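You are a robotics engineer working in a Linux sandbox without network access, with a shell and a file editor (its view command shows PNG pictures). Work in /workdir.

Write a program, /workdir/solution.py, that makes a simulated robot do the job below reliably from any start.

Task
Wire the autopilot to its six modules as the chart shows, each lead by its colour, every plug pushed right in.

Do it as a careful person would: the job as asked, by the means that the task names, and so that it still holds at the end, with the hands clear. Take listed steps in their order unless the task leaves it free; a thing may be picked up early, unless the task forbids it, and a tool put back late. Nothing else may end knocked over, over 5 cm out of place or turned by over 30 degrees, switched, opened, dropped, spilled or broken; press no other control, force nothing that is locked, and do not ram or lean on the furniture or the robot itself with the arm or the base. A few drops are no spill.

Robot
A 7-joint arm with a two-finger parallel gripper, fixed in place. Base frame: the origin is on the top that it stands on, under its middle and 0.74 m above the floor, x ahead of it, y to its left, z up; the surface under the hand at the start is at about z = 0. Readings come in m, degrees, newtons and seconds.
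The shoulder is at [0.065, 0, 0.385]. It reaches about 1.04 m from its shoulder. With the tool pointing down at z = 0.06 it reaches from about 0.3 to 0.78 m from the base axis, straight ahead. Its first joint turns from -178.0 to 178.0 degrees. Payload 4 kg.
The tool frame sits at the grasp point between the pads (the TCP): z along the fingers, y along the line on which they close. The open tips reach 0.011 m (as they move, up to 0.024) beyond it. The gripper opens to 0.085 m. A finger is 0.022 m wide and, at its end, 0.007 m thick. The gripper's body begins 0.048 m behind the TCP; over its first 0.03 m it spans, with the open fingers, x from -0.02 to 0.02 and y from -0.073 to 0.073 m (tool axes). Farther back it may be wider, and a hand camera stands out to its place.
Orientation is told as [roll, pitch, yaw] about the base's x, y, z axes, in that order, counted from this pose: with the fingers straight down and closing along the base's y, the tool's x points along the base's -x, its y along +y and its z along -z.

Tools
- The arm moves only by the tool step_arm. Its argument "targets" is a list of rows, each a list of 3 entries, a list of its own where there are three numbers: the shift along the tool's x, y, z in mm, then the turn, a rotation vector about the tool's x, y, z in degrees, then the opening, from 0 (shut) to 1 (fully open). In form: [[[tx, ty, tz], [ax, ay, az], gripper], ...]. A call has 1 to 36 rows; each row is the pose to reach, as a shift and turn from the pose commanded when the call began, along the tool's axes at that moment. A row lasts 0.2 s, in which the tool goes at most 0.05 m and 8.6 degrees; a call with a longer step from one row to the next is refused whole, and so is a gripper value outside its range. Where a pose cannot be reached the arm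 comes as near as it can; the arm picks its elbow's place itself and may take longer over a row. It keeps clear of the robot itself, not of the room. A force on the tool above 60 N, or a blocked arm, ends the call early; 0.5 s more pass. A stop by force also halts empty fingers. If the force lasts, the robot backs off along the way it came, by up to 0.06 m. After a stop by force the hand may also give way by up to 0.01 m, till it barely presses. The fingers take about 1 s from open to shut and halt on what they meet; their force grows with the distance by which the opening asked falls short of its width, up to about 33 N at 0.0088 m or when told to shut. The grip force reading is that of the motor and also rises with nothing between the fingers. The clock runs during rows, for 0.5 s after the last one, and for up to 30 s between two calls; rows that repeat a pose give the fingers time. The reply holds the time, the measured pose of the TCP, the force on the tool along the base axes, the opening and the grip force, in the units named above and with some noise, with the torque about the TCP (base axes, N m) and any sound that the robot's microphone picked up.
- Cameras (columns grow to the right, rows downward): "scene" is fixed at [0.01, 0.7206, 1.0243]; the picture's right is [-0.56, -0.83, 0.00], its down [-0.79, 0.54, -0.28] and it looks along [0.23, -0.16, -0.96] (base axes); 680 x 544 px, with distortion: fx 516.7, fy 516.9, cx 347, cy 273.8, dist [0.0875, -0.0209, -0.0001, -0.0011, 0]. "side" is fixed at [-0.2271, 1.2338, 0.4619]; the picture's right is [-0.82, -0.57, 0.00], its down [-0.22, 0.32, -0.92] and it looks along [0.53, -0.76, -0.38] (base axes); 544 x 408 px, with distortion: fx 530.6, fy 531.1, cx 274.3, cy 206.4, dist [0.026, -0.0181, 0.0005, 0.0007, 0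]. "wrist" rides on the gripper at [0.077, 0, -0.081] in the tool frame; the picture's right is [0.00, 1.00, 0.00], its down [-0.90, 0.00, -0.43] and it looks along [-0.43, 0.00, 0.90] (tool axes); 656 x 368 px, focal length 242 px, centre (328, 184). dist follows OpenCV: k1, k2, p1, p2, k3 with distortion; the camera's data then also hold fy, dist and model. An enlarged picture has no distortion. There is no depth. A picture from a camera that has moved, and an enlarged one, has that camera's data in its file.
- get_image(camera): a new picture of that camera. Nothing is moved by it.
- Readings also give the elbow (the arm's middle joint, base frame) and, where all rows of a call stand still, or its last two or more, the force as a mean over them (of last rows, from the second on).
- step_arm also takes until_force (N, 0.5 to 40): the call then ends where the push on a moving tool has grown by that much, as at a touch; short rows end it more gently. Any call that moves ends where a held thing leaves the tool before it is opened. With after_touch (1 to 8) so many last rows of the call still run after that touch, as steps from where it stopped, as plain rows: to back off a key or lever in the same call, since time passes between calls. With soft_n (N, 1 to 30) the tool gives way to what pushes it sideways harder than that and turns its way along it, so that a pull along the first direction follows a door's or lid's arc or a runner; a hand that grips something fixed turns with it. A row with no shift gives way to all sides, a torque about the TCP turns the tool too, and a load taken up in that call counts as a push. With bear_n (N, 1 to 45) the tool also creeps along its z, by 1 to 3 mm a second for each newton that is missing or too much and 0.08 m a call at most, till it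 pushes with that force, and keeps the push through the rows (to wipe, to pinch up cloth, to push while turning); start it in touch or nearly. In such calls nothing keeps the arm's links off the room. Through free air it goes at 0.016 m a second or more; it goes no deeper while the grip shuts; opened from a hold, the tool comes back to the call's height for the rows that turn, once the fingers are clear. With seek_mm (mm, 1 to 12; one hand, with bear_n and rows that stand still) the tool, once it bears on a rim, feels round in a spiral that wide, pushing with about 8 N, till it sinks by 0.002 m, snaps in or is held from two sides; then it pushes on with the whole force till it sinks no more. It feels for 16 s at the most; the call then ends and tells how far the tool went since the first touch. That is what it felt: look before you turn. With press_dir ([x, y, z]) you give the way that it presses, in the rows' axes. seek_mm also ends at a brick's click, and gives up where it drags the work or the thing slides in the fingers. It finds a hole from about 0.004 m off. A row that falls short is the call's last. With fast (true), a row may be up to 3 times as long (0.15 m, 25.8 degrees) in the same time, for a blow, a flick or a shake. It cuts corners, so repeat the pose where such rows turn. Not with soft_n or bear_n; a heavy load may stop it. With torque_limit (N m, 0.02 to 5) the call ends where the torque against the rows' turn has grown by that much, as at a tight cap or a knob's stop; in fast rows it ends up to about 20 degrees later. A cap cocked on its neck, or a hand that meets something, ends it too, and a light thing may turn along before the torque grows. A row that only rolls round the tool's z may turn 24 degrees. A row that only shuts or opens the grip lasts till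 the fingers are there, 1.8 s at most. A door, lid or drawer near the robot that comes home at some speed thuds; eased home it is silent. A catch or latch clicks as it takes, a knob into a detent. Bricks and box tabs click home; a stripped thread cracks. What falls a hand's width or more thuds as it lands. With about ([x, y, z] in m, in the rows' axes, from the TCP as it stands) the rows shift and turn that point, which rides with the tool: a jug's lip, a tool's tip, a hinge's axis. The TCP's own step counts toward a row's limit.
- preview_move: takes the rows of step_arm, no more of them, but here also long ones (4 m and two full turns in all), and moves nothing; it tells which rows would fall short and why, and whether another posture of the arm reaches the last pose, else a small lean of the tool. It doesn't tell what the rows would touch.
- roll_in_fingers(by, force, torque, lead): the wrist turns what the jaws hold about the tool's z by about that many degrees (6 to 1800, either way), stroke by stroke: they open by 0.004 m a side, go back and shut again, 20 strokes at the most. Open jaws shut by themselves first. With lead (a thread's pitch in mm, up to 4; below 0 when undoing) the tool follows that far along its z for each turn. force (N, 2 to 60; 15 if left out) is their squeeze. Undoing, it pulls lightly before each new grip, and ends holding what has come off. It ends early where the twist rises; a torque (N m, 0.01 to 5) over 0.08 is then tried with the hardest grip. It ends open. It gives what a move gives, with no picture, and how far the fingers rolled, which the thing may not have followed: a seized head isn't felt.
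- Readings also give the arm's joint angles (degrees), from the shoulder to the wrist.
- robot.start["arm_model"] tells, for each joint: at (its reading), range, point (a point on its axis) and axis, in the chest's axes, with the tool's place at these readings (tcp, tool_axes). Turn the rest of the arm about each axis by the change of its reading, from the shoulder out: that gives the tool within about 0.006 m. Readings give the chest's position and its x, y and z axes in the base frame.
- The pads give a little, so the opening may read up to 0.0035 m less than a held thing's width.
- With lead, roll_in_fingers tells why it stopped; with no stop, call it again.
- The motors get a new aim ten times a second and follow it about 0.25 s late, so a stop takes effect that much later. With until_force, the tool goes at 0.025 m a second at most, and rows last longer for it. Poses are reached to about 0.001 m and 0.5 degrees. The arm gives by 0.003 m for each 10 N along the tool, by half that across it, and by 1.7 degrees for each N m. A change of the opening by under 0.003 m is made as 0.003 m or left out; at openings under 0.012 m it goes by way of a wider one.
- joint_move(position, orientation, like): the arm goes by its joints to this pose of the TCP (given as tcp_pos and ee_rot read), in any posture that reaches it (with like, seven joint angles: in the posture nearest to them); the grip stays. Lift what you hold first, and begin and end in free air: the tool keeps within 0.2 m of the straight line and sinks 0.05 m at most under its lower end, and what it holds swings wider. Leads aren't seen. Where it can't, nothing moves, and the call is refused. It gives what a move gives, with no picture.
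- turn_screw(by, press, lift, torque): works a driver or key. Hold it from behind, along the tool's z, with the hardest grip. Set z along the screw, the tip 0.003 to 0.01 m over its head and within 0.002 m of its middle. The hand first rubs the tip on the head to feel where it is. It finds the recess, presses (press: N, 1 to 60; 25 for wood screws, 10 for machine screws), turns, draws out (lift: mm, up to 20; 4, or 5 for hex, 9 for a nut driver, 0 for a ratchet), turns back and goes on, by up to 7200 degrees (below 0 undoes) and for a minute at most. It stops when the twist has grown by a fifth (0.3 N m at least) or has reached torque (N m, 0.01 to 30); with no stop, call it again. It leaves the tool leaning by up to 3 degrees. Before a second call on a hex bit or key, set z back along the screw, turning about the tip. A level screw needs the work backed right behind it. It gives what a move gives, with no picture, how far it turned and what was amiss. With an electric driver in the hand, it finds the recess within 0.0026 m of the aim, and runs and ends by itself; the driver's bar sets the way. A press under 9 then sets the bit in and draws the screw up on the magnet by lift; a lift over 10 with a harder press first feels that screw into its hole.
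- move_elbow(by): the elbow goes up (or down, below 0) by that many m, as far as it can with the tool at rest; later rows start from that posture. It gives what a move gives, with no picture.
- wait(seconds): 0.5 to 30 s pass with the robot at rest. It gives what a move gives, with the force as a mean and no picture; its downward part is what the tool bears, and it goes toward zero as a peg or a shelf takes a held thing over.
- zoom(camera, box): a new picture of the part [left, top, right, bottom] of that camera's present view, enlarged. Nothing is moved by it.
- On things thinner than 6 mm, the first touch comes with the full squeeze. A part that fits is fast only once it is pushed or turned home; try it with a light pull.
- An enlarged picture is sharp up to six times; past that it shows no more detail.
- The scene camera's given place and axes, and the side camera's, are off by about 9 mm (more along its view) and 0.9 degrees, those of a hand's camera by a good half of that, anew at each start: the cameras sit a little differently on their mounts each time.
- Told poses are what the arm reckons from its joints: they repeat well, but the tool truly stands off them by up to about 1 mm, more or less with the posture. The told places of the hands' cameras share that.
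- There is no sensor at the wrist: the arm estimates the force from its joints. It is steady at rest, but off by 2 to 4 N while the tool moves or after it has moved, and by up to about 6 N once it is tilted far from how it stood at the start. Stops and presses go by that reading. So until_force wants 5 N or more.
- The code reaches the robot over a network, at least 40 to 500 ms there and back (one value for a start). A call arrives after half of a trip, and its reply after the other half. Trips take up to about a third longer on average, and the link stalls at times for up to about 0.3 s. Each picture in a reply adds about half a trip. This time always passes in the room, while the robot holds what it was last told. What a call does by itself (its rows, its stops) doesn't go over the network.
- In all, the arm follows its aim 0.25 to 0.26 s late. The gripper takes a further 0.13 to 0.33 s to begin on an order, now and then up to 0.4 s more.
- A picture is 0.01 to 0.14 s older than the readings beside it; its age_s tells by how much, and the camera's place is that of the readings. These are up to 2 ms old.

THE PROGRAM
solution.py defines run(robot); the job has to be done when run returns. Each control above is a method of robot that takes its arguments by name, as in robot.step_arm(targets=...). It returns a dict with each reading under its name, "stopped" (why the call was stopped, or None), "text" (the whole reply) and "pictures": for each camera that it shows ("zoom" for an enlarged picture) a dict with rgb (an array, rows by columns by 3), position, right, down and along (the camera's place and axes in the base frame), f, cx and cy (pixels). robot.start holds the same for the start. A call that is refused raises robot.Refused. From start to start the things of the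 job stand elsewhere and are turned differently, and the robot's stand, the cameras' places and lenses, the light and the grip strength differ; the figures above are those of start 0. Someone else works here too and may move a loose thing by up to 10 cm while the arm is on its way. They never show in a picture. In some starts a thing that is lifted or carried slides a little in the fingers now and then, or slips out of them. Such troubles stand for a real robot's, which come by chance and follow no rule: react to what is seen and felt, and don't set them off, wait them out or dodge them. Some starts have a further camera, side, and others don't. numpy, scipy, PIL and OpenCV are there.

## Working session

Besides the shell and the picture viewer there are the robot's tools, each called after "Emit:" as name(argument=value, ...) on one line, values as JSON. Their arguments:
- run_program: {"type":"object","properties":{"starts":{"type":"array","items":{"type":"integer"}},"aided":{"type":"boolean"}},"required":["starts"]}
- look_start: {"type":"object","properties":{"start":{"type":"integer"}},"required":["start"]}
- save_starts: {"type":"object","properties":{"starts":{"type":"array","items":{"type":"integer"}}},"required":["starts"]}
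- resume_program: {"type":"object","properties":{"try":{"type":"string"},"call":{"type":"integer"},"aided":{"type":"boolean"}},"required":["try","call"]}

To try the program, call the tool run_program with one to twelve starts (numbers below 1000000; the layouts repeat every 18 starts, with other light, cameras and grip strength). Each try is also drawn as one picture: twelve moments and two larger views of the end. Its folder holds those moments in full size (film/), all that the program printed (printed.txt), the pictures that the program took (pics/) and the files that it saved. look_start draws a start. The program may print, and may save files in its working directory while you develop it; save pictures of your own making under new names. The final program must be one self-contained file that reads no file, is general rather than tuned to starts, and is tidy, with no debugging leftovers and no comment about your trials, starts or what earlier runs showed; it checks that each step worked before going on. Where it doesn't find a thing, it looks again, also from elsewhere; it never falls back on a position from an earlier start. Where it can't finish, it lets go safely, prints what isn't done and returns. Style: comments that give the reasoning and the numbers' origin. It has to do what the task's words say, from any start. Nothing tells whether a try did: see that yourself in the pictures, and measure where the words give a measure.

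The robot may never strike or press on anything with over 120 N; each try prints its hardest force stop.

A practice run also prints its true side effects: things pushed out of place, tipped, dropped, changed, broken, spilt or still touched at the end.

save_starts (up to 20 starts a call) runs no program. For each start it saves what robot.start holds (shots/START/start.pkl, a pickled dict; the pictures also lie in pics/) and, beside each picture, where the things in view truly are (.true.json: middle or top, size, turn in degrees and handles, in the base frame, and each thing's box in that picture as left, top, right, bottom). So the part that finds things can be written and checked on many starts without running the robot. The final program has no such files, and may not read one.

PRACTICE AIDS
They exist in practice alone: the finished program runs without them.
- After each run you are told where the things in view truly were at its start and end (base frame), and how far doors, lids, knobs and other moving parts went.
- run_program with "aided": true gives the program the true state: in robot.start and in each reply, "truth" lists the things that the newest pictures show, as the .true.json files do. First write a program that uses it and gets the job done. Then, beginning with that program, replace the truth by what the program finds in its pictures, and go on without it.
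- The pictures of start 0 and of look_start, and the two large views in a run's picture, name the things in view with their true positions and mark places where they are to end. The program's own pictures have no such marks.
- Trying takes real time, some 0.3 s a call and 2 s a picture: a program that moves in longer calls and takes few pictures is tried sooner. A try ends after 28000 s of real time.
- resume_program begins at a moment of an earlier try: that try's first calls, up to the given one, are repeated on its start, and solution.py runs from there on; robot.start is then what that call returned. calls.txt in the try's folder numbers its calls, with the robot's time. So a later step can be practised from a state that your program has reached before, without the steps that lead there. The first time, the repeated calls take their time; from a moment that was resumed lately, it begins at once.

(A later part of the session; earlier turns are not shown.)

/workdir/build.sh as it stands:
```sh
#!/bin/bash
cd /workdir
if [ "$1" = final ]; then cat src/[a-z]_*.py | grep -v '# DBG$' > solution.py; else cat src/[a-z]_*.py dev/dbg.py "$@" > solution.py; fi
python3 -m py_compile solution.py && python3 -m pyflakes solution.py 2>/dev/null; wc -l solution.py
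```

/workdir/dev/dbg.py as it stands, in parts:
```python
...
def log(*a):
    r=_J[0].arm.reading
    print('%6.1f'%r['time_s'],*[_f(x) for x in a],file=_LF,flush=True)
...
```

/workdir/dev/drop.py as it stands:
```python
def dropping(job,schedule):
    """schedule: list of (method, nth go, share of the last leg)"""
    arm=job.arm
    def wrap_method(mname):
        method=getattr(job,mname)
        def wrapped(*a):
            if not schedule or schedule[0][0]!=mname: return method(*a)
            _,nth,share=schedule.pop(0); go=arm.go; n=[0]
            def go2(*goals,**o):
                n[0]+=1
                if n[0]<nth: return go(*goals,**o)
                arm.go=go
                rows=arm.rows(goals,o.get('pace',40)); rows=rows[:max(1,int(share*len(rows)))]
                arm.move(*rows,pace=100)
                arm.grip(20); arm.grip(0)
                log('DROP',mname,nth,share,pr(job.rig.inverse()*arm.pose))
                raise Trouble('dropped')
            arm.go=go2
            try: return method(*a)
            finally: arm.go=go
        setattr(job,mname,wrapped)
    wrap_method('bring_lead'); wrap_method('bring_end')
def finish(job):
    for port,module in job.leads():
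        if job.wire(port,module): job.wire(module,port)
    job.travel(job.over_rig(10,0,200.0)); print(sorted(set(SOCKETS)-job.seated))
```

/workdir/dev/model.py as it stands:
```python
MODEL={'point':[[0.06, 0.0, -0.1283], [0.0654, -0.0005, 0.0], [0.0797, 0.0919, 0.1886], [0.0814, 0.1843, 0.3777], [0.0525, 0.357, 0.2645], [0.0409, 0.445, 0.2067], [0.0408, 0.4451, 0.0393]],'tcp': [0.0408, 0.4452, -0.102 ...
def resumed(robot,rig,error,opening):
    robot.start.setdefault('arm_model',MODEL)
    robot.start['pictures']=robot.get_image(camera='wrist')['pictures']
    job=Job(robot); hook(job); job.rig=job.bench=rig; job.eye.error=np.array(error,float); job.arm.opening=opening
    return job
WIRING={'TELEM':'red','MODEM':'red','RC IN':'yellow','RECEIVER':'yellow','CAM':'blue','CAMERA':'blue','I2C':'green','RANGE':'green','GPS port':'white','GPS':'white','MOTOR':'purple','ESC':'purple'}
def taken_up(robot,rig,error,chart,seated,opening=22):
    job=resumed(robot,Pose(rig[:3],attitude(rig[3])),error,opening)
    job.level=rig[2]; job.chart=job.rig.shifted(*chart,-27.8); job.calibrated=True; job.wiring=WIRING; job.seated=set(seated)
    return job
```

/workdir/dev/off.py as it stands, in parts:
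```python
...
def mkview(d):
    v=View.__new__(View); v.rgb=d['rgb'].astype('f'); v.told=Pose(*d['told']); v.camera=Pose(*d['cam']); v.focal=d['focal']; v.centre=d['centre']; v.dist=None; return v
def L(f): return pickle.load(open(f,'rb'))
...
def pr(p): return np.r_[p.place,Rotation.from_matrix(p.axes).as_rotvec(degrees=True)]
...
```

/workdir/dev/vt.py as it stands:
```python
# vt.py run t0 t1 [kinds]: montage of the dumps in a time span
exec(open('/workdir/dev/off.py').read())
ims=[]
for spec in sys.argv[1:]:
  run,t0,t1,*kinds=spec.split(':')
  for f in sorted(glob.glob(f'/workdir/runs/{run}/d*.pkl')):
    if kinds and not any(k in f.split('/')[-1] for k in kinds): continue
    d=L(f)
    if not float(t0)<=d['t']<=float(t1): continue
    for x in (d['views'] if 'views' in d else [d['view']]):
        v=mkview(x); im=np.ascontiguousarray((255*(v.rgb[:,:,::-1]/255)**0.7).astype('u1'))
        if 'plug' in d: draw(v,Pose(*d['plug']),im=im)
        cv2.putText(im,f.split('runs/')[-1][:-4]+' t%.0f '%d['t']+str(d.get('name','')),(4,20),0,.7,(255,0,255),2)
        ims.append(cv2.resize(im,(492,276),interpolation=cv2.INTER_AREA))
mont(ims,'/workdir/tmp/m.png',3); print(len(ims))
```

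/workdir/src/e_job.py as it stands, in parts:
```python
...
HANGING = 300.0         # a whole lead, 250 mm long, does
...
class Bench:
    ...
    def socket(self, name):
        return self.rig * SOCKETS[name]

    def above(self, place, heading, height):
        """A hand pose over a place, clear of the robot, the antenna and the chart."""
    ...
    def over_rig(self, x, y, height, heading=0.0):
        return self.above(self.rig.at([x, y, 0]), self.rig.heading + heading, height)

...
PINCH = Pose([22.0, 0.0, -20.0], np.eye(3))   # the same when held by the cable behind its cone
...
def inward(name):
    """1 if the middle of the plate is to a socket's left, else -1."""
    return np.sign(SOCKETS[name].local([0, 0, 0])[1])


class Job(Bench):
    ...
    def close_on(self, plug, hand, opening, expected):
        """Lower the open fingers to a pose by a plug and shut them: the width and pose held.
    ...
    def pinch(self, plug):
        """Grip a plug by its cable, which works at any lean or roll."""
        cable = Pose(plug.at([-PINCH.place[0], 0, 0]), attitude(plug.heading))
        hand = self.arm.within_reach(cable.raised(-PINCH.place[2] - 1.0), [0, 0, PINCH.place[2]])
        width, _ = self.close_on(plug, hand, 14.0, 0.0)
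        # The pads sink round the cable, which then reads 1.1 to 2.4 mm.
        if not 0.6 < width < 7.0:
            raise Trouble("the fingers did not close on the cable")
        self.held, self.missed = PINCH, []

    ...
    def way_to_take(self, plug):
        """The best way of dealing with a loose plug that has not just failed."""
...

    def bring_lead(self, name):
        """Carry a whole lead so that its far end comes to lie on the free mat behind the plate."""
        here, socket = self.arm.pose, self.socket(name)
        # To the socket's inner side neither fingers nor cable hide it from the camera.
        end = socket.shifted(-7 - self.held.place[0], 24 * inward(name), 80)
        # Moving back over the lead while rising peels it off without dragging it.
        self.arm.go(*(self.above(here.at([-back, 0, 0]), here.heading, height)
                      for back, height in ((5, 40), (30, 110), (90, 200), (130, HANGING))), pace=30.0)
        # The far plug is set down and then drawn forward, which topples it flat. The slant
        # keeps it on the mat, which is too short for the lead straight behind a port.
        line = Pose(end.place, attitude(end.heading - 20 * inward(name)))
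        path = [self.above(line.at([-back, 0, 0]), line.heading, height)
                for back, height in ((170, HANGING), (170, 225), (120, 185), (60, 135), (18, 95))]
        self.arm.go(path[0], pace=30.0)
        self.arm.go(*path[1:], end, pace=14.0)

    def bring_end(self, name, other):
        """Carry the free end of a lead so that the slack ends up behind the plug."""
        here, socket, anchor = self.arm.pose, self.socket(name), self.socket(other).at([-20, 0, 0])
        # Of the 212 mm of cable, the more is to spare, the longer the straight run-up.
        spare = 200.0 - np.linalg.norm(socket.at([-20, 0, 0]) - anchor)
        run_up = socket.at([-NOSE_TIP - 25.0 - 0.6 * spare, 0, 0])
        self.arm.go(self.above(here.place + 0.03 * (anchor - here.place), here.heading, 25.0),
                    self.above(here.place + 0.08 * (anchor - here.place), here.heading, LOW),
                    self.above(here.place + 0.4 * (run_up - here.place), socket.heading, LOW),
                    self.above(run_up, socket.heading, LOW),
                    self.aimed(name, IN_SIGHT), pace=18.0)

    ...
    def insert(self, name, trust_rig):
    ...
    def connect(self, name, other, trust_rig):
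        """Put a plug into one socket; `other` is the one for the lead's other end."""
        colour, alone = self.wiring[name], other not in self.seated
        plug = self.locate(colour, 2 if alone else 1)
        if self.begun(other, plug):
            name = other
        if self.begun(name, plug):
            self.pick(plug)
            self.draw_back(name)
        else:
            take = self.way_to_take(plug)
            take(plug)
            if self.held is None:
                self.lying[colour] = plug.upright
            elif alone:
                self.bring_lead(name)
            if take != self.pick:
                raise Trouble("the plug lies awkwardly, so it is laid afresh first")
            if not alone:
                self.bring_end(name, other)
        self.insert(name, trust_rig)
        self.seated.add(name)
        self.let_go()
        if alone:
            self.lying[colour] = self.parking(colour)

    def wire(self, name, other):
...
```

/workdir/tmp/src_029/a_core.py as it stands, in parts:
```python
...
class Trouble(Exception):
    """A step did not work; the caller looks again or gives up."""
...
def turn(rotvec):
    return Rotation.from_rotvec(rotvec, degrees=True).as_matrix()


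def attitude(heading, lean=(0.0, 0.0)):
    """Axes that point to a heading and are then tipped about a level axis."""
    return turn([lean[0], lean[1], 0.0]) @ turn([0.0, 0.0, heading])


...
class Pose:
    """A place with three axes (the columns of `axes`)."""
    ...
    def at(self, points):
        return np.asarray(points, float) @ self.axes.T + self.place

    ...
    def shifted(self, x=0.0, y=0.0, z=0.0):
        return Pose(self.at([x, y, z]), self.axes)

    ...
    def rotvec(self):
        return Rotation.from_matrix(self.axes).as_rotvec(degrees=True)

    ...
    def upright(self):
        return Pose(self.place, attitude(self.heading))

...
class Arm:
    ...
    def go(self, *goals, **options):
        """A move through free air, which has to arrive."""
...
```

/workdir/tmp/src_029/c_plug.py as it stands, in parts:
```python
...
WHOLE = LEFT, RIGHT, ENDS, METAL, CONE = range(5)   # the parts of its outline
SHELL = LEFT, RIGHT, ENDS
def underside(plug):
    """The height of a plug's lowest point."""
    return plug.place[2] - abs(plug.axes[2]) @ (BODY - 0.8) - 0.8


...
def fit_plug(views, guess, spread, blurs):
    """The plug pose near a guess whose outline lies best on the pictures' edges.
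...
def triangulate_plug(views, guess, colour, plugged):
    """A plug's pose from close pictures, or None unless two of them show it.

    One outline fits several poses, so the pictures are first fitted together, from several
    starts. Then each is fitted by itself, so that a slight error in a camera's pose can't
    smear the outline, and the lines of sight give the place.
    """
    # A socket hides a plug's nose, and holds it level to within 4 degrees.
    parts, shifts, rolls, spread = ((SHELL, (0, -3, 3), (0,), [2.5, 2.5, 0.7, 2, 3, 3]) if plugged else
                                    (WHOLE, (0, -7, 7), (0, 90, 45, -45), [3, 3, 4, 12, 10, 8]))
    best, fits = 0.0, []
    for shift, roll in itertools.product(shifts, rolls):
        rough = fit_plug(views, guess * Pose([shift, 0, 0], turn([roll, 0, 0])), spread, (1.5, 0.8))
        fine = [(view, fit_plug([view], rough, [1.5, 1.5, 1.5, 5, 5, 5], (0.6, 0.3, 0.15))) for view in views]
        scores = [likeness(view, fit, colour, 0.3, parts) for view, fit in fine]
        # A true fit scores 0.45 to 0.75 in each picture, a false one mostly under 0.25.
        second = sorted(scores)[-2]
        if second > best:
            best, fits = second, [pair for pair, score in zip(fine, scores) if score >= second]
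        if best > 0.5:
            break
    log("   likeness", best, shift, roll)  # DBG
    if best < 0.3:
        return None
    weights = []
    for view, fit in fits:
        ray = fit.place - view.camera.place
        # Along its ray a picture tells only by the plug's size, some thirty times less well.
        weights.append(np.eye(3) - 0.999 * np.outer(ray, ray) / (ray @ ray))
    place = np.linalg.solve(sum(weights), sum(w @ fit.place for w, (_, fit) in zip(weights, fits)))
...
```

View /workdir/tmp/m.png

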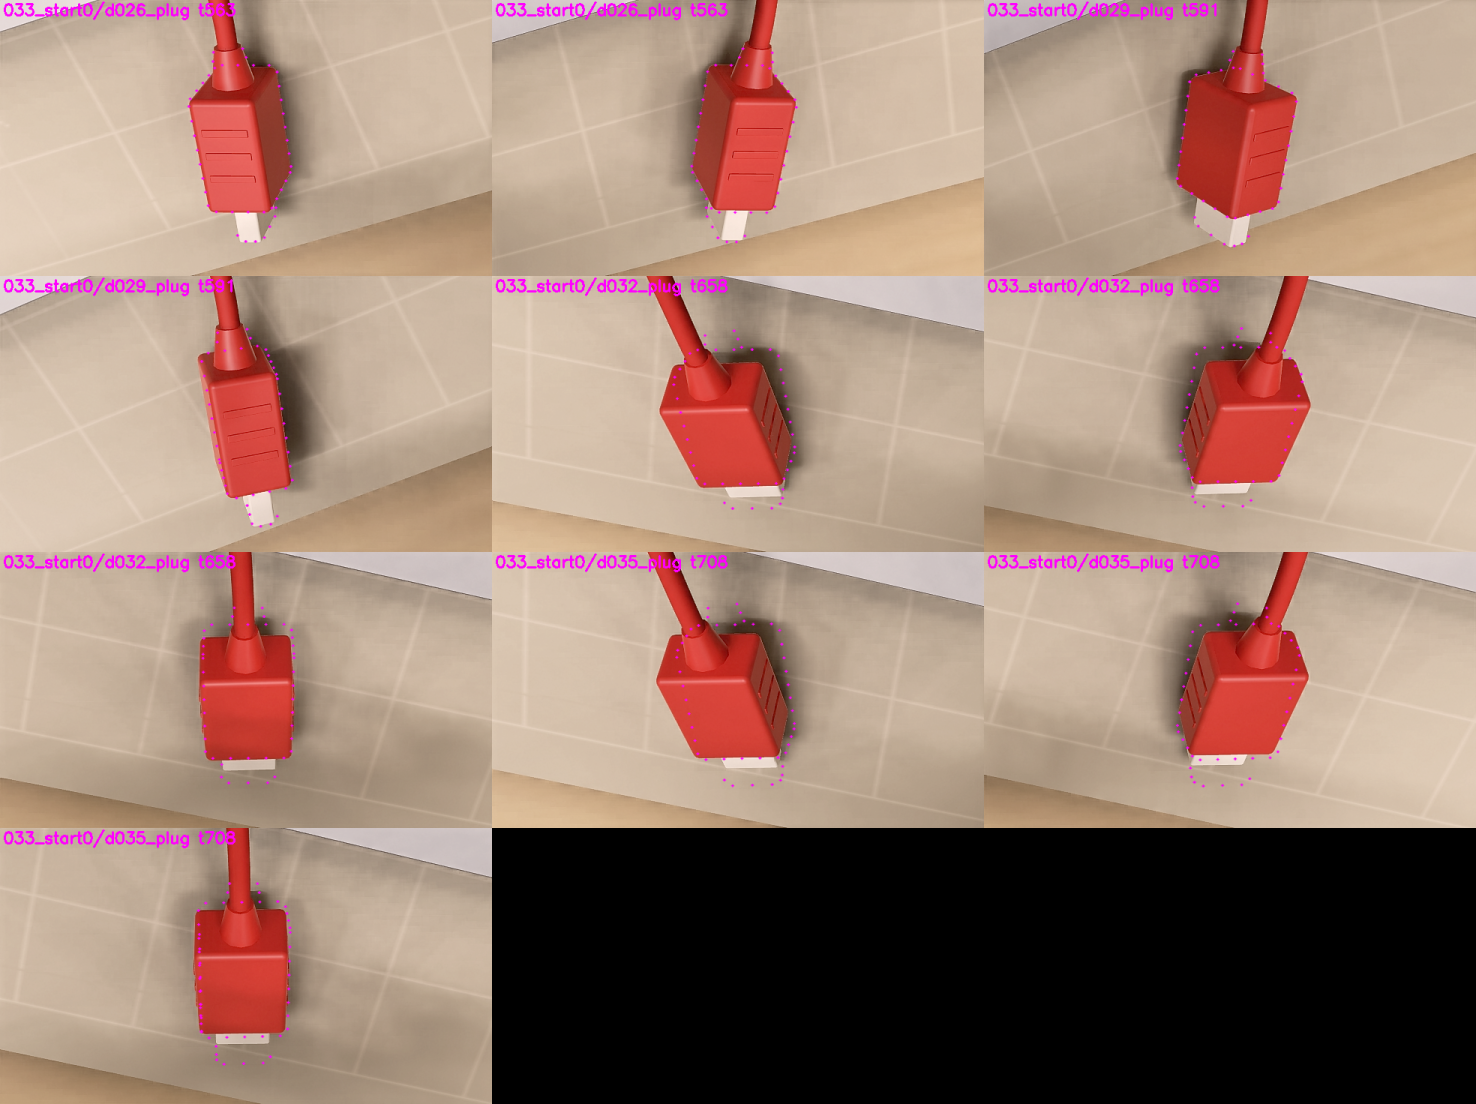

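```bash
cd /workdir && python3 - <<'E'
p='src/e_job.py'; s=open(p).read()
old=s[s.index('    def bring_lead('):s.index('    def bring_end(')]
new='''    def drape(self, end, slant):
        """Lift a whole lead and take the hand to `end` with the lead trailing at a slant behind it."""
        here = self.arm.pose
        # Moving back over the lead while rising peels it off without dragging it.
        self.arm.go(*(self.above(here.at([-back, 0, 0]), here.heading, height)
                      for back, height in ((5, 40), (30, 110), (90, 200), (130, HANGING))), pace=30.0)
        # The far plug is set down and then drawn forward, which topples it flat. It hangs
        # turned by as much as the held one is rolled, so the hand turns that much back.
        line = Pose(end.place, attitude(end.heading + slant))
        path = [self.above(line.at([-back, 0, 0]), line.heading - self.held.rotvec[0], height)
                for back, height in ((170, HANGING), (170, 225), (120, 185), (60, 135), (18, 95))]
        self.arm.go(path[0], pace=30.0)
        self.arm.go(*path[1:], end, pace=14.0)

    def bring_lead(self, name):
        """Carry a whole lead to a port so that its far end comes to lie behind the plate."""
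        # To the socket's inner side neither fingers nor cable hide it from the camera. The
        # slant keeps the far plug on the mat, which is too short for the lead straight behind.
        self.drape(self.socket(name).shifted(-7 - self.held.place[0], 24 * inward(name), 80), -20 * inward(name))

    def lay_out(self, name):
        """Carry a whole lead to lie along the strip of mat behind the plate."""
        self.drape(self.over_rig(-125, -130 * inward(name), 80.0, -90 * inward(name)), 0.0)

'''
s=s.replace(old,new)
old=s[s.index('            take = self.way_to_take(plug)'):s.index('        self.insert(name, trust_rig)')]
new='''            take = self.way_to_take(plug)
            take(plug)
            if take != self.pick:
                if self.held is None:
                    self.lying[colour] = plug.upright
                elif alone:
                    self.lay_out(name)
                raise Trouble("the plug lies awkwardly, so it is laid afresh first")
            if alone:
                self.bring_lead(name)
            else:
                self.bring_end(name, other)
'''
s=s.replace(old,new)
s=s.replace("width, _ = self.close_on(plug, hand, 14.0, 0.0)","width, held = self.close_on(plug, hand, 14.0, 0.0)")
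s=s.replace("        self.held, self.missed = PINCH, []","        self.held, self.missed = Pose(PINCH.place, held.axes), []")
open(p,'w').write(s)
p='src/c_plug.py'; s=open(p).read()
old=s[s.index('    # A socket hides a plug'):s.index('        fine = [(view')]
new='''    # A socket hides a plug's nose, and holds it level to within 4 degrees. A loose one
    # may be rolled, or be stood on its nose by a cable that arches up.
    parts, shifts, tilts, spread = (
        (SHELL, (0, -3, 3), [(0, 0)], [2.5, 2.5, 0.7, 2, 3, 3]) if plugged else
        (WHOLE, (0, -7, 7), [(0, 0), (90, 0), (0, 25), (45, 0), (-45, 0), (90, 25)], [3, 3, 4, 12, 10, 8]))
    best, fits = 0.0, []
    for shift, (roll, pitch) in itertools.product(shifts, tilts):
        start = guess * Pose([shift, 0, 0], turn([roll, 0, 0]))
        start = Pose(start.place, turn(pitch * guess.upright.axes[:, 1]) @ start.axes)
        rough = fit_plug(views, start, spread, (1.5, 0.8))
'''
s=s.replace(old,new).replace('log("   likeness", best, shift, roll)','log("   likeness", best, shift, roll, pitch)')
open(p,'w').write(s)
E
./build.sh; cat dev/off.py; cat > tmp/t1.py <<'E'
exec(open('/workdir/dev/off.py').read())
import time
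for f in sorted(glob.glob('/workdir/runs/033_start0/d*_plug.pkl')):
    d=L(f); t=time.time()
    p=triangulate_plug([mkview(v) for v in d['views']],Pose(*d['guess']),d['colour'],False)
    print(f[-13:],d['t'],p and (pr(p),round(p.tilt,1),round(underside(p),1)),round(time.time()-t,1))
E
python3 tmp/t1.py
```

```text
1412 solution.py
import pickle,json,time,sys,glob
sys.path.insert(0,'/workdir/dev'); from mont import mont
exec(''.join(open(f).read() for f in sorted(glob.glob('/workdir/src/[a-z]_*.py'))))
np.set_printoptions(precision=2,suppress=True,linewidth=200)
def mkview(d):
    v=View.__new__(View); v.rgb=d['rgb'].astype('f'); v.told=Pose(*d['told']); v.camera=Pose(*d['cam']); v.focal=d['focal']; v.centre=d['centre']; v.dist=None; return v
def L(f): return pickle.load(open(f,'rb'))
def draw(v,pose,gamma=1,col=(255,0,255),im=None):
    if im is None: im=np.ascontiguousarray((255*(v.rgb[:,:,::-1]/255)**gamma).astype('u1'))
    for p in v.project(pose.at(silhouette(pose.local(v.camera.place))[0])): cv2.circle(im,tuple(int(round(x*16)) for x in p),20,col,-1,cv2.LINE_AA,4)
    return im
def pr(p): return np.r_[p.place,Rotation.from_matrix(p.axes).as_rotvec(degrees=True)]
def truerig(s):
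    t={}
    for f in glob.glob(f'shots/{s}/pics/*.true.json'):
        for o in json.load(open(f))['things']: t[o['name']]=o
    for a,b in (('blue','yellow'),('red','green'),('purple','white')):
        if a+' signal lead' in t and b+' signal lead' in t:
            A,B=(1000*np.array(t[c+' signal lead']['centre']) for c in (a,b))
            return Pose([*((A+B)/2)[:2],30.6],attitude(bearing(A-B)-90))Traceback (most recent call last):
  File "/workdir/tmp/t1.py", line 5, in <module>
    p=triangulate_plug([mkview(v) for v in d['views']],Pose(*d['guess']),d['colour'],False)
  File "<string>", line 679, in triangulate_plug
NameError: name 'log' is not defined
```

```bash
cd /workdir && sed -i 's/^import time/import time\ndef log(*a): print(*a,end=" ")/' tmp/t1.py && python3 tmp/t1.py
```

```text
   likeness 0.6990074358487883 0 0 0 d004_plug.pkl 377.0 (array([ 155.65,  824.96,   13.65,    1.61,    0.98, -177.86]), 1.2, np.float64(8.4)) 1.1
   likeness 0.6485558767439034 0 0 0 d007_plug.pkl 420.2 (array([ 230.87,  840.12,   15.58,   13.88,    1.22, -172.83]), 9.2, np.float64(9.1)) 1.0
   likeness 0.6594644398039027 0 90 0 d013_plug.pkl 462.2 (array([ 257.01,  704.13,   16.84,  -10.75,   98.48, -138.02]), 71.0, np.float64(8.8)) 1.7
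   likeness 0.576849605143994 0 45 0 d018_plug.pkl 489.8 (array([ 334.46,  573.31,   28.7 ,   -0.95,  -69.82, -124.86]), 55.2, np.float64(18.0)) 3.9
   likeness 0.6659340205090346 0 -45 0 d023_plug.pkl 518.7 (array([ 256.31,  705.91,   17.1 ,   -8.71,   87.86, -144.74]), 62.5, np.float64(8.8)) 4.8
   likeness 0.6491302001424383 0 0 0 d026_plug.pkl 563.3 (array([159.26, 500.62,  17.13,  13.37, 117.58, 117.49]), 89.6, np.float64(9.7)) 0.9
   likeness 0.6624474517504857 0 0 25 d029_plug.pkl 590.8 (array([157.71, 493.19,  17.98,  14.2 ,  86.52, 137.04]), 64.4, np.float64(9.6)) 2.3
   likeness 0.6488592871654015 0 0 25 d032_plug.pkl 658.4 (array([ 162.72,  489.69,   17.07,   37.64,    6.1 , -159.24]), 26.7, np.float64(8.4)) 4.4
   likeness 0.673382734033218 0 0 25 d035_plug.pkl 707.9 (array([ 162.78,  489.42,   16.91,   37.97,    6.09, -159.21]), 26.9, np.float64(8.2)) 4.2
   likeness 0.7178911522550405 0 0 25 d039_plug.pkl 754.6 (array([ 163.41,  489.83,   19.17,   37.99,    5.66, -159.2 ]), 26.9, np.float64(10.5)) 4.0
   likeness 0.6795278570569303 0 90 25 d043_plug.pkl 803.3 (array([ 163.17,  489.51,   17.94,   37.73,    5.84, -159.11]), 26.7, np.float64(9.2)) 8.3
   likeness 0.7022714935195246 0 0 0 d050_plug.pkl 845.5 (array([ 157.38,  771.75,   13.95,    1.75,    1.  , -177.79]), 1.3, np.float64(8.7)) 1.1
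   likeness 0.6402244623197694 0 0 0 d054_plug.pkl 892.8 (array([163.28, 545.52,  14.65, -13.75,   2.84, 151.26]), 10.3, np.float64(8.0)) 1.0
   likeness 0.7187110544308678 0 0 0 d057_plug.pkl 924.2 (array([ 172.47,  542.56,   16.58,   31.36,    4.25, -162.59]), 21.9, np.float64(8.4)) 0.9
```

```bash
cd /workdir && awk '($1>489 && $1<500) || ($1>461&&$1<470) || ($1>520&&$1<531) || ($1>590&&$1<611)' runs/033_start0/moves.txt | cut -c1-300
```

```text
 462.2  1.5s  3 rows miss [-0.4  0.   0.3] at [240.4 759.3  86. ] h -173.7 t 9.9 F [-0.2 -0.4  2.9] w 22.0 q [ 83  84  50  18 -52  75 -62]  
 466.0  3.8s  5 rows miss [-0.6 -0.3 -0.9] at [277.3 706.5  57. ] h -167.5 t 3.1 F [1.5 0.1 1.3] w 14.0 q [ 80  84  48  23 -49  78 -51]  
 467.8  1.8s  5 rows miss [-1.2  0.7  6.5] at [277.  708.4  45.4] h -167.4 t 3.0 F [-0.3  3.4  2.2] w 13.6 q [ 80  86  48  20 -49  78 -52]  stopped in row 5: the force on the tool changed by as much as was asked; the commanded pose now lies on the row's line, as far along as the tool got stopped in 
 468.9  1.1s  1 rows miss [-2.5  2.6  1.6] at [275.5 710.   47. ] h -167.2 t 2.9 F [-0.1  5.4  1.2] w 21.6 q [ 79  86  48  19 -49  78 -52]  
 489.8  1.7s  3 rows miss [ 0.4 -0.4 -0.8] at [355.6 521.1  84.9] h -148.5 t 0.1 F [-2.6 -0.5  0.2] w 22.4 q [ 82  66  47  73 -50  61   2]  
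 494.8  5.0s  5 rows miss [0.4 0.9 8.7] at [352.1 585.4  70.9] h -147.1 t 0.4 F [-4.  -4.3 15.8] w 14.8 q [ 81  73  48  56 -49  68  -7]  
 495.6  0.8s  1 rows miss [0.4 1.  8.6] at [352.1 585.5  70.8] h -147.1 t 0.6 F [-3.9 -4.2 15.8] w 14.8 q [ 81  73  48  56 -50  68  -7]  
 497.3  1.7s  1 rows miss [0.3 0.8 8.7] at [352.  585.3  70.9] h -147.1 t 0.6 F [-1.   0.3  1.2] w 21.6 q [ 81  73  48  56 -49  68  -7]  
 498.8  1.5s  4 rows miss [ 0.2 -1.4 -8.8] at [351.7 584.1 107.1] h -147.1 t 0.2 F [-0.2  0.2  0.7] w 21.6 q [ 81  70  48  57 -48  70  -7]  
 524.9  6.2s  5 rows miss [ 0.3 -0.1  0.4] at [277.5 708.3  58.7] h -168.3 t 3.1 F [-2.   0.7  2.7] w 13.6 q [ 80  85  52  21 -53  79 -52]  
 526.5  1.6s  5 rows miss [-0.5  0.9  3.5] at [277.  710.2  42.8] h -168.2 t 3.0 F [-0.8  1.3  4.1] w 13.6 q [ 80  87  52  19 -53  78 -53]  
 527.7  1.2s  3 rows miss [-1.3  1.2  4.7] at [276.3 710.7  41. ] h -167.5 t 2.7 F [1.2 6.2 9. ] w 13.2 q [ 79  88  52  16 -53  80 -53]  
 529.2  1.5s  1 rows miss [-0.7  0.2  2. ] at [276.9 709.7  38.3] h -167.6 t 2.7 F [-0.2  4.8  8.7] w 2.0 q [ 79  88  52  17 -53  79 -54]  
 590.8  1.6s  3 rows miss [-0.4 -0.2  0.5] at [128.8 445.2  86.2] h 159.9 t 0.1 F [-0.2  0.1  0.7] w 22.0 q [108  53  41 107 -53  41 -55]  
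 605.6 14.8s  5 rows miss [ 0.5 -0.  -0. ] at [178.5 485.7  58.1] h 160.4 t 0.1 F [0.3 1.2 2.7] w 14.0 q [100  60  40  96 -52  45 -54]  
 607.3  1.7s  5 rows miss [0.6 1.  2. ] at [178.6 486.7  41.1] h 160.4 t 0.1 F [-0.8 -0.2  7.8] w 14.0 q [100  61  39  96 -54  43 -53]  
 608.3  1.0s  2 rows miss [0.8 2.6 4.6] at [178.8 488.3  40.7] h 160.4 t 0.4 F [-0.8 -0.7 12.3] w 14.0 q [100  61  39  96 -54  43 -53]  
 609.8  1.5s  1 rows miss [0.5 1.8 4.7] at [178.5 487.5  40.8] h 160.3 t 0.2 F [-0.9 -0.4 12.5] w 2.0 q [100  61  39  96 -54  43 -53]  
```

```bash
cd /workdir && cat > dev/e23.py <<'E'
def run(robot):
    job=taken_up(robot,[283.1,508.6,30.7,2.2],[-0.2,-2.6,1.2,0.4,0.2,-0.1],(188,-16),['CAM','CAMERA','I2C','RANGE','RC IN','RECEIVER','GPS','GPS port'])
    sched=[('bring_lead',2,0.5)]
    dropping(job,sched)
    job.wire('TELEM','MODEM') and job.wire('MODEM','TELEM')
    sched.append(('bring_lead',2,0.6))
    finish(job)
E
./build.sh dev/model.py dev/drop.py dev/e23.py
```

```text
1456 solution.py
```

Emit:
resume_program(try="017_start0", call=197)

```text
start 0: the program ran to its end; ended at 1329 s after 459 calls; force stops 0; side effects: none; picture: runs/034_start0/film.png
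truly, at the start (base frame, m): red signal lead middle [0.272, 0.828, 0.011]; red plug middle [0.391, 0.833, 0.014], turned 92.0 degrees; red plug middle [0.152, 0.825, 0.014], turned 92.0 degrees; yellow signal lead middle [0.291, 0.294, 0.011]; yellow plug middle [0.41, 0.298, 0.014], turned 92.0 degrees; yellow plug middle [0.171, 0.29, 0.014], turned 92.0 degrees; blue signal lead middle [0.275, 0.723, 0.011]; blue plug middle [0.395, 0.728, 0.014], turned 92.0 degrees; blue plug middle [0.156, 0.72, 0.014], turned 92.0 degrees; green signal lead middle [0.294, 0.189, 0.011]; green plug middle [0.414, 0.193, 0.014], turned 92.0 degrees; green plug middle [0.175, 0.185, 0.014], turned 92.0 degrees; white signal lead middle [0.292, 0.242, 0.011]; white plug middle [0.412, 0.246, 0.014], turned 92.0 degrees; white plug middle [0.173, 0.238, 0.014], turned 92.0 degrees; purple signal lead middle [0.274, 0.776, 0.011]
truly, at the end (base frame, m): red signal lead middle [0.28, 0.566, 0.029]; red plug middle [0.355, 0.575, 0.024], turned 116.0 degrees; red plug middle [0.27, 0.62, 0.031], turned 1.0 degrees; yellow signal lead middle [0.304, 0.494, 0.023]; yellow plug middle [0.363, 0.556, 0.031], turned 93.0 degrees; yellow plug middle [0.333, 0.4, 0.031], turned -178.0 degrees; blue signal lead middle [0.262, 0.49, 0.023]; blue plug middle [0.223, 0.396, 0.031], turned 2.0 degrees; blue plug middle [0.364, 0.527, 0.031], turned -88.0 degrees; green signal lead middle [0.306, 0.441, 0.027]; green plug middle [0.197, 0.484, 0.022], turned -114.0 degrees; green plug middle [0.385, 0.375, 0.024], turned -161.0 degrees; white signal lead middle [0.307, 0.521, 0.027]; white plug middle [0.366, 0.469, 0.031], turned 91.0 degrees; white plug middle [0.325, 0.622, 0.031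], turned 1.0 degrees; purple signal lead middle [0.283, 0.459, 0.026]
TELEM: the plug lies awkwardly, so it is laid afresh first
TELEM: dropped
TELEM: the plug lies awkwardly, so it is laid afresh first
TELEM: the plug lies awkwardly, so it is laid afresh first
TELEM: the plug lies awkwardly, so it is laid afresh first
TELEM: the plug lies awkwardly, so it is laid afresh first
TELEM: the plug lies awkwardly, so it is laid afresh first
MODEM: the plug lies awkwardly, so it is laid afresh first
MODEM: the plug lies awkwardly, so it is laid afresh first
MODEM: the plug lies awkwardly, so it is laid afresh first
MODEM: the plug lies awkwardly, so it is laid afresh first
MODEM: the plug lies awkwardly, so it is laid afresh first
MODEM: the plug lies awkwardly, so it is laid afresh first
MODEM: the plug lies awkwardly, so it is laid afresh first
MODEM: the plug lies awkwardly, so it is laid afresh first
MODEM: the plug lies awkwardly, so it is laid afresh first
MODEM: the plug lies awkwardly, so it is laid afresh first
MOTOR: dropped
MOTOR: the fingers did not close on the plug's sides
MOTOR: the plug lies awkwardly, so it is laid afresh first
[]
```

```bash
cd /workdir && grep -v -E 'likeness|coarse|shifts|\] \[2[0-9][0-9]\.' runs/034_start0/log.txt | cut -c1-170; python3 dev/vt.py 034_start0:0:2000:trouble
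```

```text
 364.8 spot red 480 [[0.48, [-116.  319.  -17.   -0.   11.  179.]], [0.38, [114. 318. -17.  -1.  -0.   0.]]]
 364.8 spot red 75.00 [[0.70, [-116.  320.  -17.   -1.   -5. -180.]]]
 364.8 spot red 75.00 [[0.68, [116. 319. -17.  -3.   1.   0.]]]
 376.8 plug red [-115.1  320.7  -16.8   -1.2   -0.5  180. ] 0.80
 384.0 grip 1.50 lean 19.50 [ 22.4   0.4 -22.1  19.1  -2.6   0.3] [-0.9 -0.6  4.1]
 401.2 TROUBLE TELEM the plug lies awkwardly, so it is laid afresh first
 417.8 spot red 130.00 [[0.63, [-142.  -72.  -17.    0.    0.  -90.]]]
 422.8 plug red [-141.3  -72.5  -17.1    0.2    0.7  -89.8] 0.66
 429.6 grip 14.00 lean 0.66 [  5.2  -0.1 -20.2  -0.   -0.    0. ] [-1.1 -0.6  2.3]
 437.4 DROP bring_lead 2 0.50 [-113.6   26.5  300.1    0.2   -0.1  -34.9]
 437.4 TROUBLE TELEM dropped
 444.9 spot red 130.00 []
 447.4 spot red 480 []
 450.9 spot red 480 [[0.46, [-197.   61.  -15.   10.  120.  124.]], [0.45, [-161.  139.  -15.   24.  113.  112.]]]
 450.9 spot red 75.00 [[0.52, [-197.   61.  -16.    7.  120.  121.]]]
 450.9 spot red 75.00 [[0.56, [-161.  139.  -16.   20.  113.  103.]]]
 463.8 plug red [-197.9   63.3  -22.5    2.3  118.3  117.7] 89.56
 470.2 TROUBLE TELEM the plug lies awkwardly, so it is laid afresh first
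 486.6 spot red 130.00 [[0.60, [-198.   49.  -17.    4. -128. -127.]], [0.40, [-160.  140.  -15.   23.  113.  109.]]]
 491.1 plug red [-199.6   48.3  -22.2  -11.5  122.9  124.3] 89.51
 497.7 TROUBLE TELEM the plug lies awkwardly, so it is laid afresh first
 513.6 spot red 130.00 [[0.58, [-197.   35.  -17.   16. -121. -121.]], [0.38, [-161.  143.  -16.   24.  114.  108.]]]
 518.8 plug red [-198.3   33.7  -23.2   24.4 -122.2 -125.6] 89.54
 526.3 grip 1.30 lean 0.00 [ 21.4  -0.4 -22.1  89.2   7.2  -7.1] [-2.8  1.1  2.9]
 546.9 TROUBLE TELEM the plug lies awkwardly, so it is laid afresh first
 568.6 spot red 130.00 [[0.25, [-220.   77.  -14.   26. -114. -107.]]]
 572.6 plug red [-226.2   80.1  -21.5  -10.6   53.2 -138.8] 41.05
 582.4 TROUBLE TELEM the plug lies awkwardly, so it is laid afresh first
 595.3 spot red 130.00 [[0.38, [-229.   87.  -17.   -2.  -18. -153.]]]
 599.2 plug red [-230.6   86.9  -22.6   -5.6   50.  -147.4] 36.80
 610.0 grip 0.80 lean 0.00 [ 22.    0.2 -20.2 -36.5   3.7   1.3] [-0.8 -1.1  3.9]
 622.7 TROUBLE TELEM the plug lies awkwardly, so it is laid afresh first
 644.5 spot red 130.00 []
 650.3 spot red 480 [[0.32, [-124.  152.  -17.    2.   -2.   95.]], [0.16, [-78. -11.  -7.  33. 107. 106.]]]
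 650.3 spot red 75.00 [[0.48, [-123.  152.  -17.   -4.    4.   97.]]]
 650.3 spot red 75.00 [[0.54, [-78.  -9.  -7.  89. -16. -18.]]]
 666.2 plug red [-121.9  151.9  -13.7  -14.7   12.7   96. ] 17.25
 674.6 grip 14.00 lean 12.57 [  5.   -0.5 -20.6   1.4   4.7   0.5] [0.9 1.2 1.4]
 692.2 held w 14.00 [  5.   -0.  -20.6   1.4   4.7   0. ] -> [  6.5   0.  -20.7   1.4   4.7   0. ] 0.75
 701.9 push TELEM seek -4.50 True [ 8.2  0.  -0.  -0.8 -0.4  0. ] [-8.3  0.5  2.7] 14.00
 709.7 spot red 130.00 [[0.56, [-107.  -18.  -12.   49.  -95.  -98.]]]
 713.9 plug red [-107.5  -18.2  -13.2  -42.4   96.5  -92.9] 89.83
 720.6 TROUBLE MODEM the plug lies awkwardly, so it is laid afresh first
 732.6 spot red 130.00 [[0.59, [-108.   -5.  -15.   46. -100.  -98.]]]
 736.5 plug red [-107.8   -5.5  -13.9  -40.    96.7  -97.8] 87.76
 747.6 grip 2.80 lean 0.00 [ 21.7   0.4 -24.6 -87.7   2.7   2.7] [-0.6 -2.6  9.5]
 747.6 TROUBLE MODEM the plug lies awkwardly, so it is laid afresh first
 767.4 spot red 130.00 [[0.54, [-108.   -7.  -13.   48.  -95. -101.]]]
 771.5 plug red [-107.6   -7.5  -13.9  -41.5   97.6  -95.2] 89.62
 778.0 TROUBLE MODEM the plug lies awkwardly, so it is laid afresh first
 790.4 spot red 130.00 [[0.65, [-112.    3.  -14.   45. -102. -102.]]]
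 794.3 plug red [-111.8    2.6  -14.1  -37.6  100.5  -98.4] 89.53
 801.7 grip 2.00 lean 0.00 [ 22.   -0.4 -24.8 -89.5   3.3   2.9] [ 0.4 -2.3 10. ]
 801.7 TROUBLE MODEM the plug lies awkwardly, so it is laid afresh first
 821.2 spot red 130.00 [[0.68, [-121.  -15.  -15.   45. -119.  -95.]]]
 825.2 plug red [-120.8  -15.3  -12.8  -28.1   90.4 -113.7] 75.88
 831.6 TROUBLE MODEM the plug lies awkwardly, so it is laid afresh first
 844.8 spot red 130.00 [[0.63, [-122.  -11.  -14.   43. -122.  -93.]]]
 849.5 plug red [-122.1  -10.9  -12.9  -26.5   87.7 -117. ] 72.83
 857.4 grip 2.00 lean 0.00 [ 22.1   0.6 -23.7 -72.9   2.2   1.6] [-0.2 -3.1  9.9]
 857.4 TROUBLE MODEM the plug lies awkwardly, so it is laid afresh first
 875.8 spot red 130.00 [[0.63, [-126.   -6.  -14.   39. -122. -101.]]]
 879.9 plug red [-126.2   -6.5  -12.9  -21.4   96.  -116.3] 77.67
 886.6 TROUBLE MODEM the plug lies awkwardly, so it is laid afresh first
 899.9 spot red 130.00 [[0.44, [-129.   -2.  -18.   -0.    2.   31.]]]
 931.9 plug red [-126.    -2.   -13.7   71.8   17.    29.1] 72.87
 967.3 grip 3.60 lean 0.00 [ 21.6  -0.  -17.5  72.8  -3.    2.3] [0.8 0.6 3.9]
 967.3 TROUBLE MODEM the plug lies awkwardly, so it is laid afresh first
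 991.0 spot red 130.00 [[0.49, [-143.  -17.  -17.   -5.    2.   67.]]]
1000.4 plug red [-141.8  -16.5  -13.3   58.9   38.2   58. ] 66.74
1008.4 TROUBLE MODEM the plug lies awkwardly, so it is laid afresh first
1017.7 spot red 130.00 [[0.46, [-146.  -14.  -16.   -6.  -12.   65.]]]
1021.5 plug red [-146.8  -14.7  -12.7   45.1   30.2   62.2] 51.38
1032.5 grip 0.80 lean 0.00 [ 22.4   0.4 -19.4  51.4   0.3  -0. ] [ 0.9 -0.3  4. ]
1032.5 TROUBLE MODEM the plug lies awkwardly, so it is laid afresh first
1056.5 spot red 130.00 [[0.66, [-128.  -32.  -17.   12.   -1. -105.]]]
1061.1 plug red [-128.   -32.2  -14.    14.8    0.8 -104.6] 12.86
1068.1 grip 14.00 lean 12.86 [  4.8  -0.1 -20.3   0.1   0.2  -0. ] [-0.3 -1.   1.3]
1075.6 held w 14.00 [  4.8  -0.  -20.3   0.1   0.2   0. ] -> [  9.8  -0.  -20.3  -2.9   3.2   0. ] 0.60
1090.2 push MODEM seek -4.50 True [ 8.7  0.2  0.6 -0.2 -0.2 -0.2] [-8.5 -0.1  1.4] 14.00
1101.6 spot purple 480 [[0.44, [-117.  266.  -17.   -3.   -8.  179.]], [0.39, [114. 264. -17.   3.   1.  -1.]]]
1101.6 spot purple 75.00 [[0.66, [-117.  266.  -17.   -0.   -6. -180.]]]
1101.6 spot purple 75.00 [[0.65, [115. 266. -17.   1.   2.   1.]]]
1114.7 plug purple [-116.6  266.9  -17.9    1.2    0.6 -179.7] 0.88
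1121.8 grip 14.80 lean 9.52 [  5.1   0.5 -21.6   9.   -1.5  -0.1] [-0.  -0.8  4.1]
1132.4 DROP bring_lead 2 0.60 [-43.8 111.5 300.    8.9   4.3 -89.3]
1132.4 TROUBLE MOTOR dropped
1144.0 spot purple 130.00 []
1147.7 spot purple 480 [[0.22, [  0. 205. -14.  16.  98. 115.]], [0.18, [ -24.   16.   -7.   27. -115. -118.]]]
1147.7 spot purple 75.00 [[0.31, [  1. 206. -14.  12.  97. 111.]]]
1147.7 spot purple 75.00 [[0.58, [ -24.   16.   -6.   23. -120. -117.]]]
1158.8 plug purple [ -22.8   15.4   -3.9   23.1    4.8 -157.3] 16.77
1179.6 grip 9.90 lean 16.77 [  4.8   0.2 -22.5   0.1   0.3  -0. ] [ 1.1 -0.8  1.1]
1179.6 TROUBLE MOTOR the fingers did not close on the plug's sides
1189.7 spot purple 480 [[0.26, [  1. 206. -14.  18.  97. 116.]], [0.21, [ -22.   15.   -6.   19. -115. -109.]]]
1189.7 spot purple 75.00 [[0.19, [  0. 207. -14.  20. 103. 118.]]]
1189.7 spot purple 75.00 [[0.60, [ -23.   15.   -6.   24. -120. -115.]]]
1200.4 plug purple [ -22.4   15.2   -4.3   39.5 -118.  -125. ] 89.72
1207.3 grip 1.50 lean 0.00 [ 21.3  -0.2 -25.7  89.1  12.4 -12.4] [ 0.7 -0.8  2.3]
1220.3 TROUBLE MOTOR the plug lies awkwardly, so it is laid afresh first
1239.2 spot purple 130.00 [[0.52, [-70.  58.  -9.   0.  -2.  97.]]]
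1243.8 plug purple [-70.2  57.4  -9.5  -0.9   0.3  97.2] 0.85
1253.9 grip 13.60 lean 0.85 [  4.9  -0.4 -22.   -0.2  -0.    0.1] [-0.6 -0.1  2.3]
1270.1 held w 14.00 [  4.9  -0.  -22.   -0.2  -0.    0. ] -> [  6.1   0.  -22.    1.3  -0.    0. ] 0.60
1280.3 push MOTOR seek -4.50 True [ 9.4  0.2 -1.5 -1.1  1.7 -0.1] [-9.1 -1.4  4.2] 14.00
1290.6 spot purple 130.00 [[0.35, [-112.   28.  -14.   -8. -132. -116.]]]
1294.8 plug purple [-111.8   26.4  -13.5  -42.1    1.   171.1] 27.67
1307.8 grip 14.00 lean 27.67 [  4.6  -0.6 -20.7  -0.    0.2   0.1] [ 0.5 -0.7  1.6]
1313.8 held w 14.00 [  4.6  -0.  -20.7  -0.    0.2   0. ] -> [  6.1  -0.  -20.7  -0.    0.2  -0. ] 0.64
1322.8 push ESC seek -4.50 True [ 8.7  0.4 -0.3 -0.6 -0.5  0.4] [-8.  -0.6  1.1] 14.00
20
```

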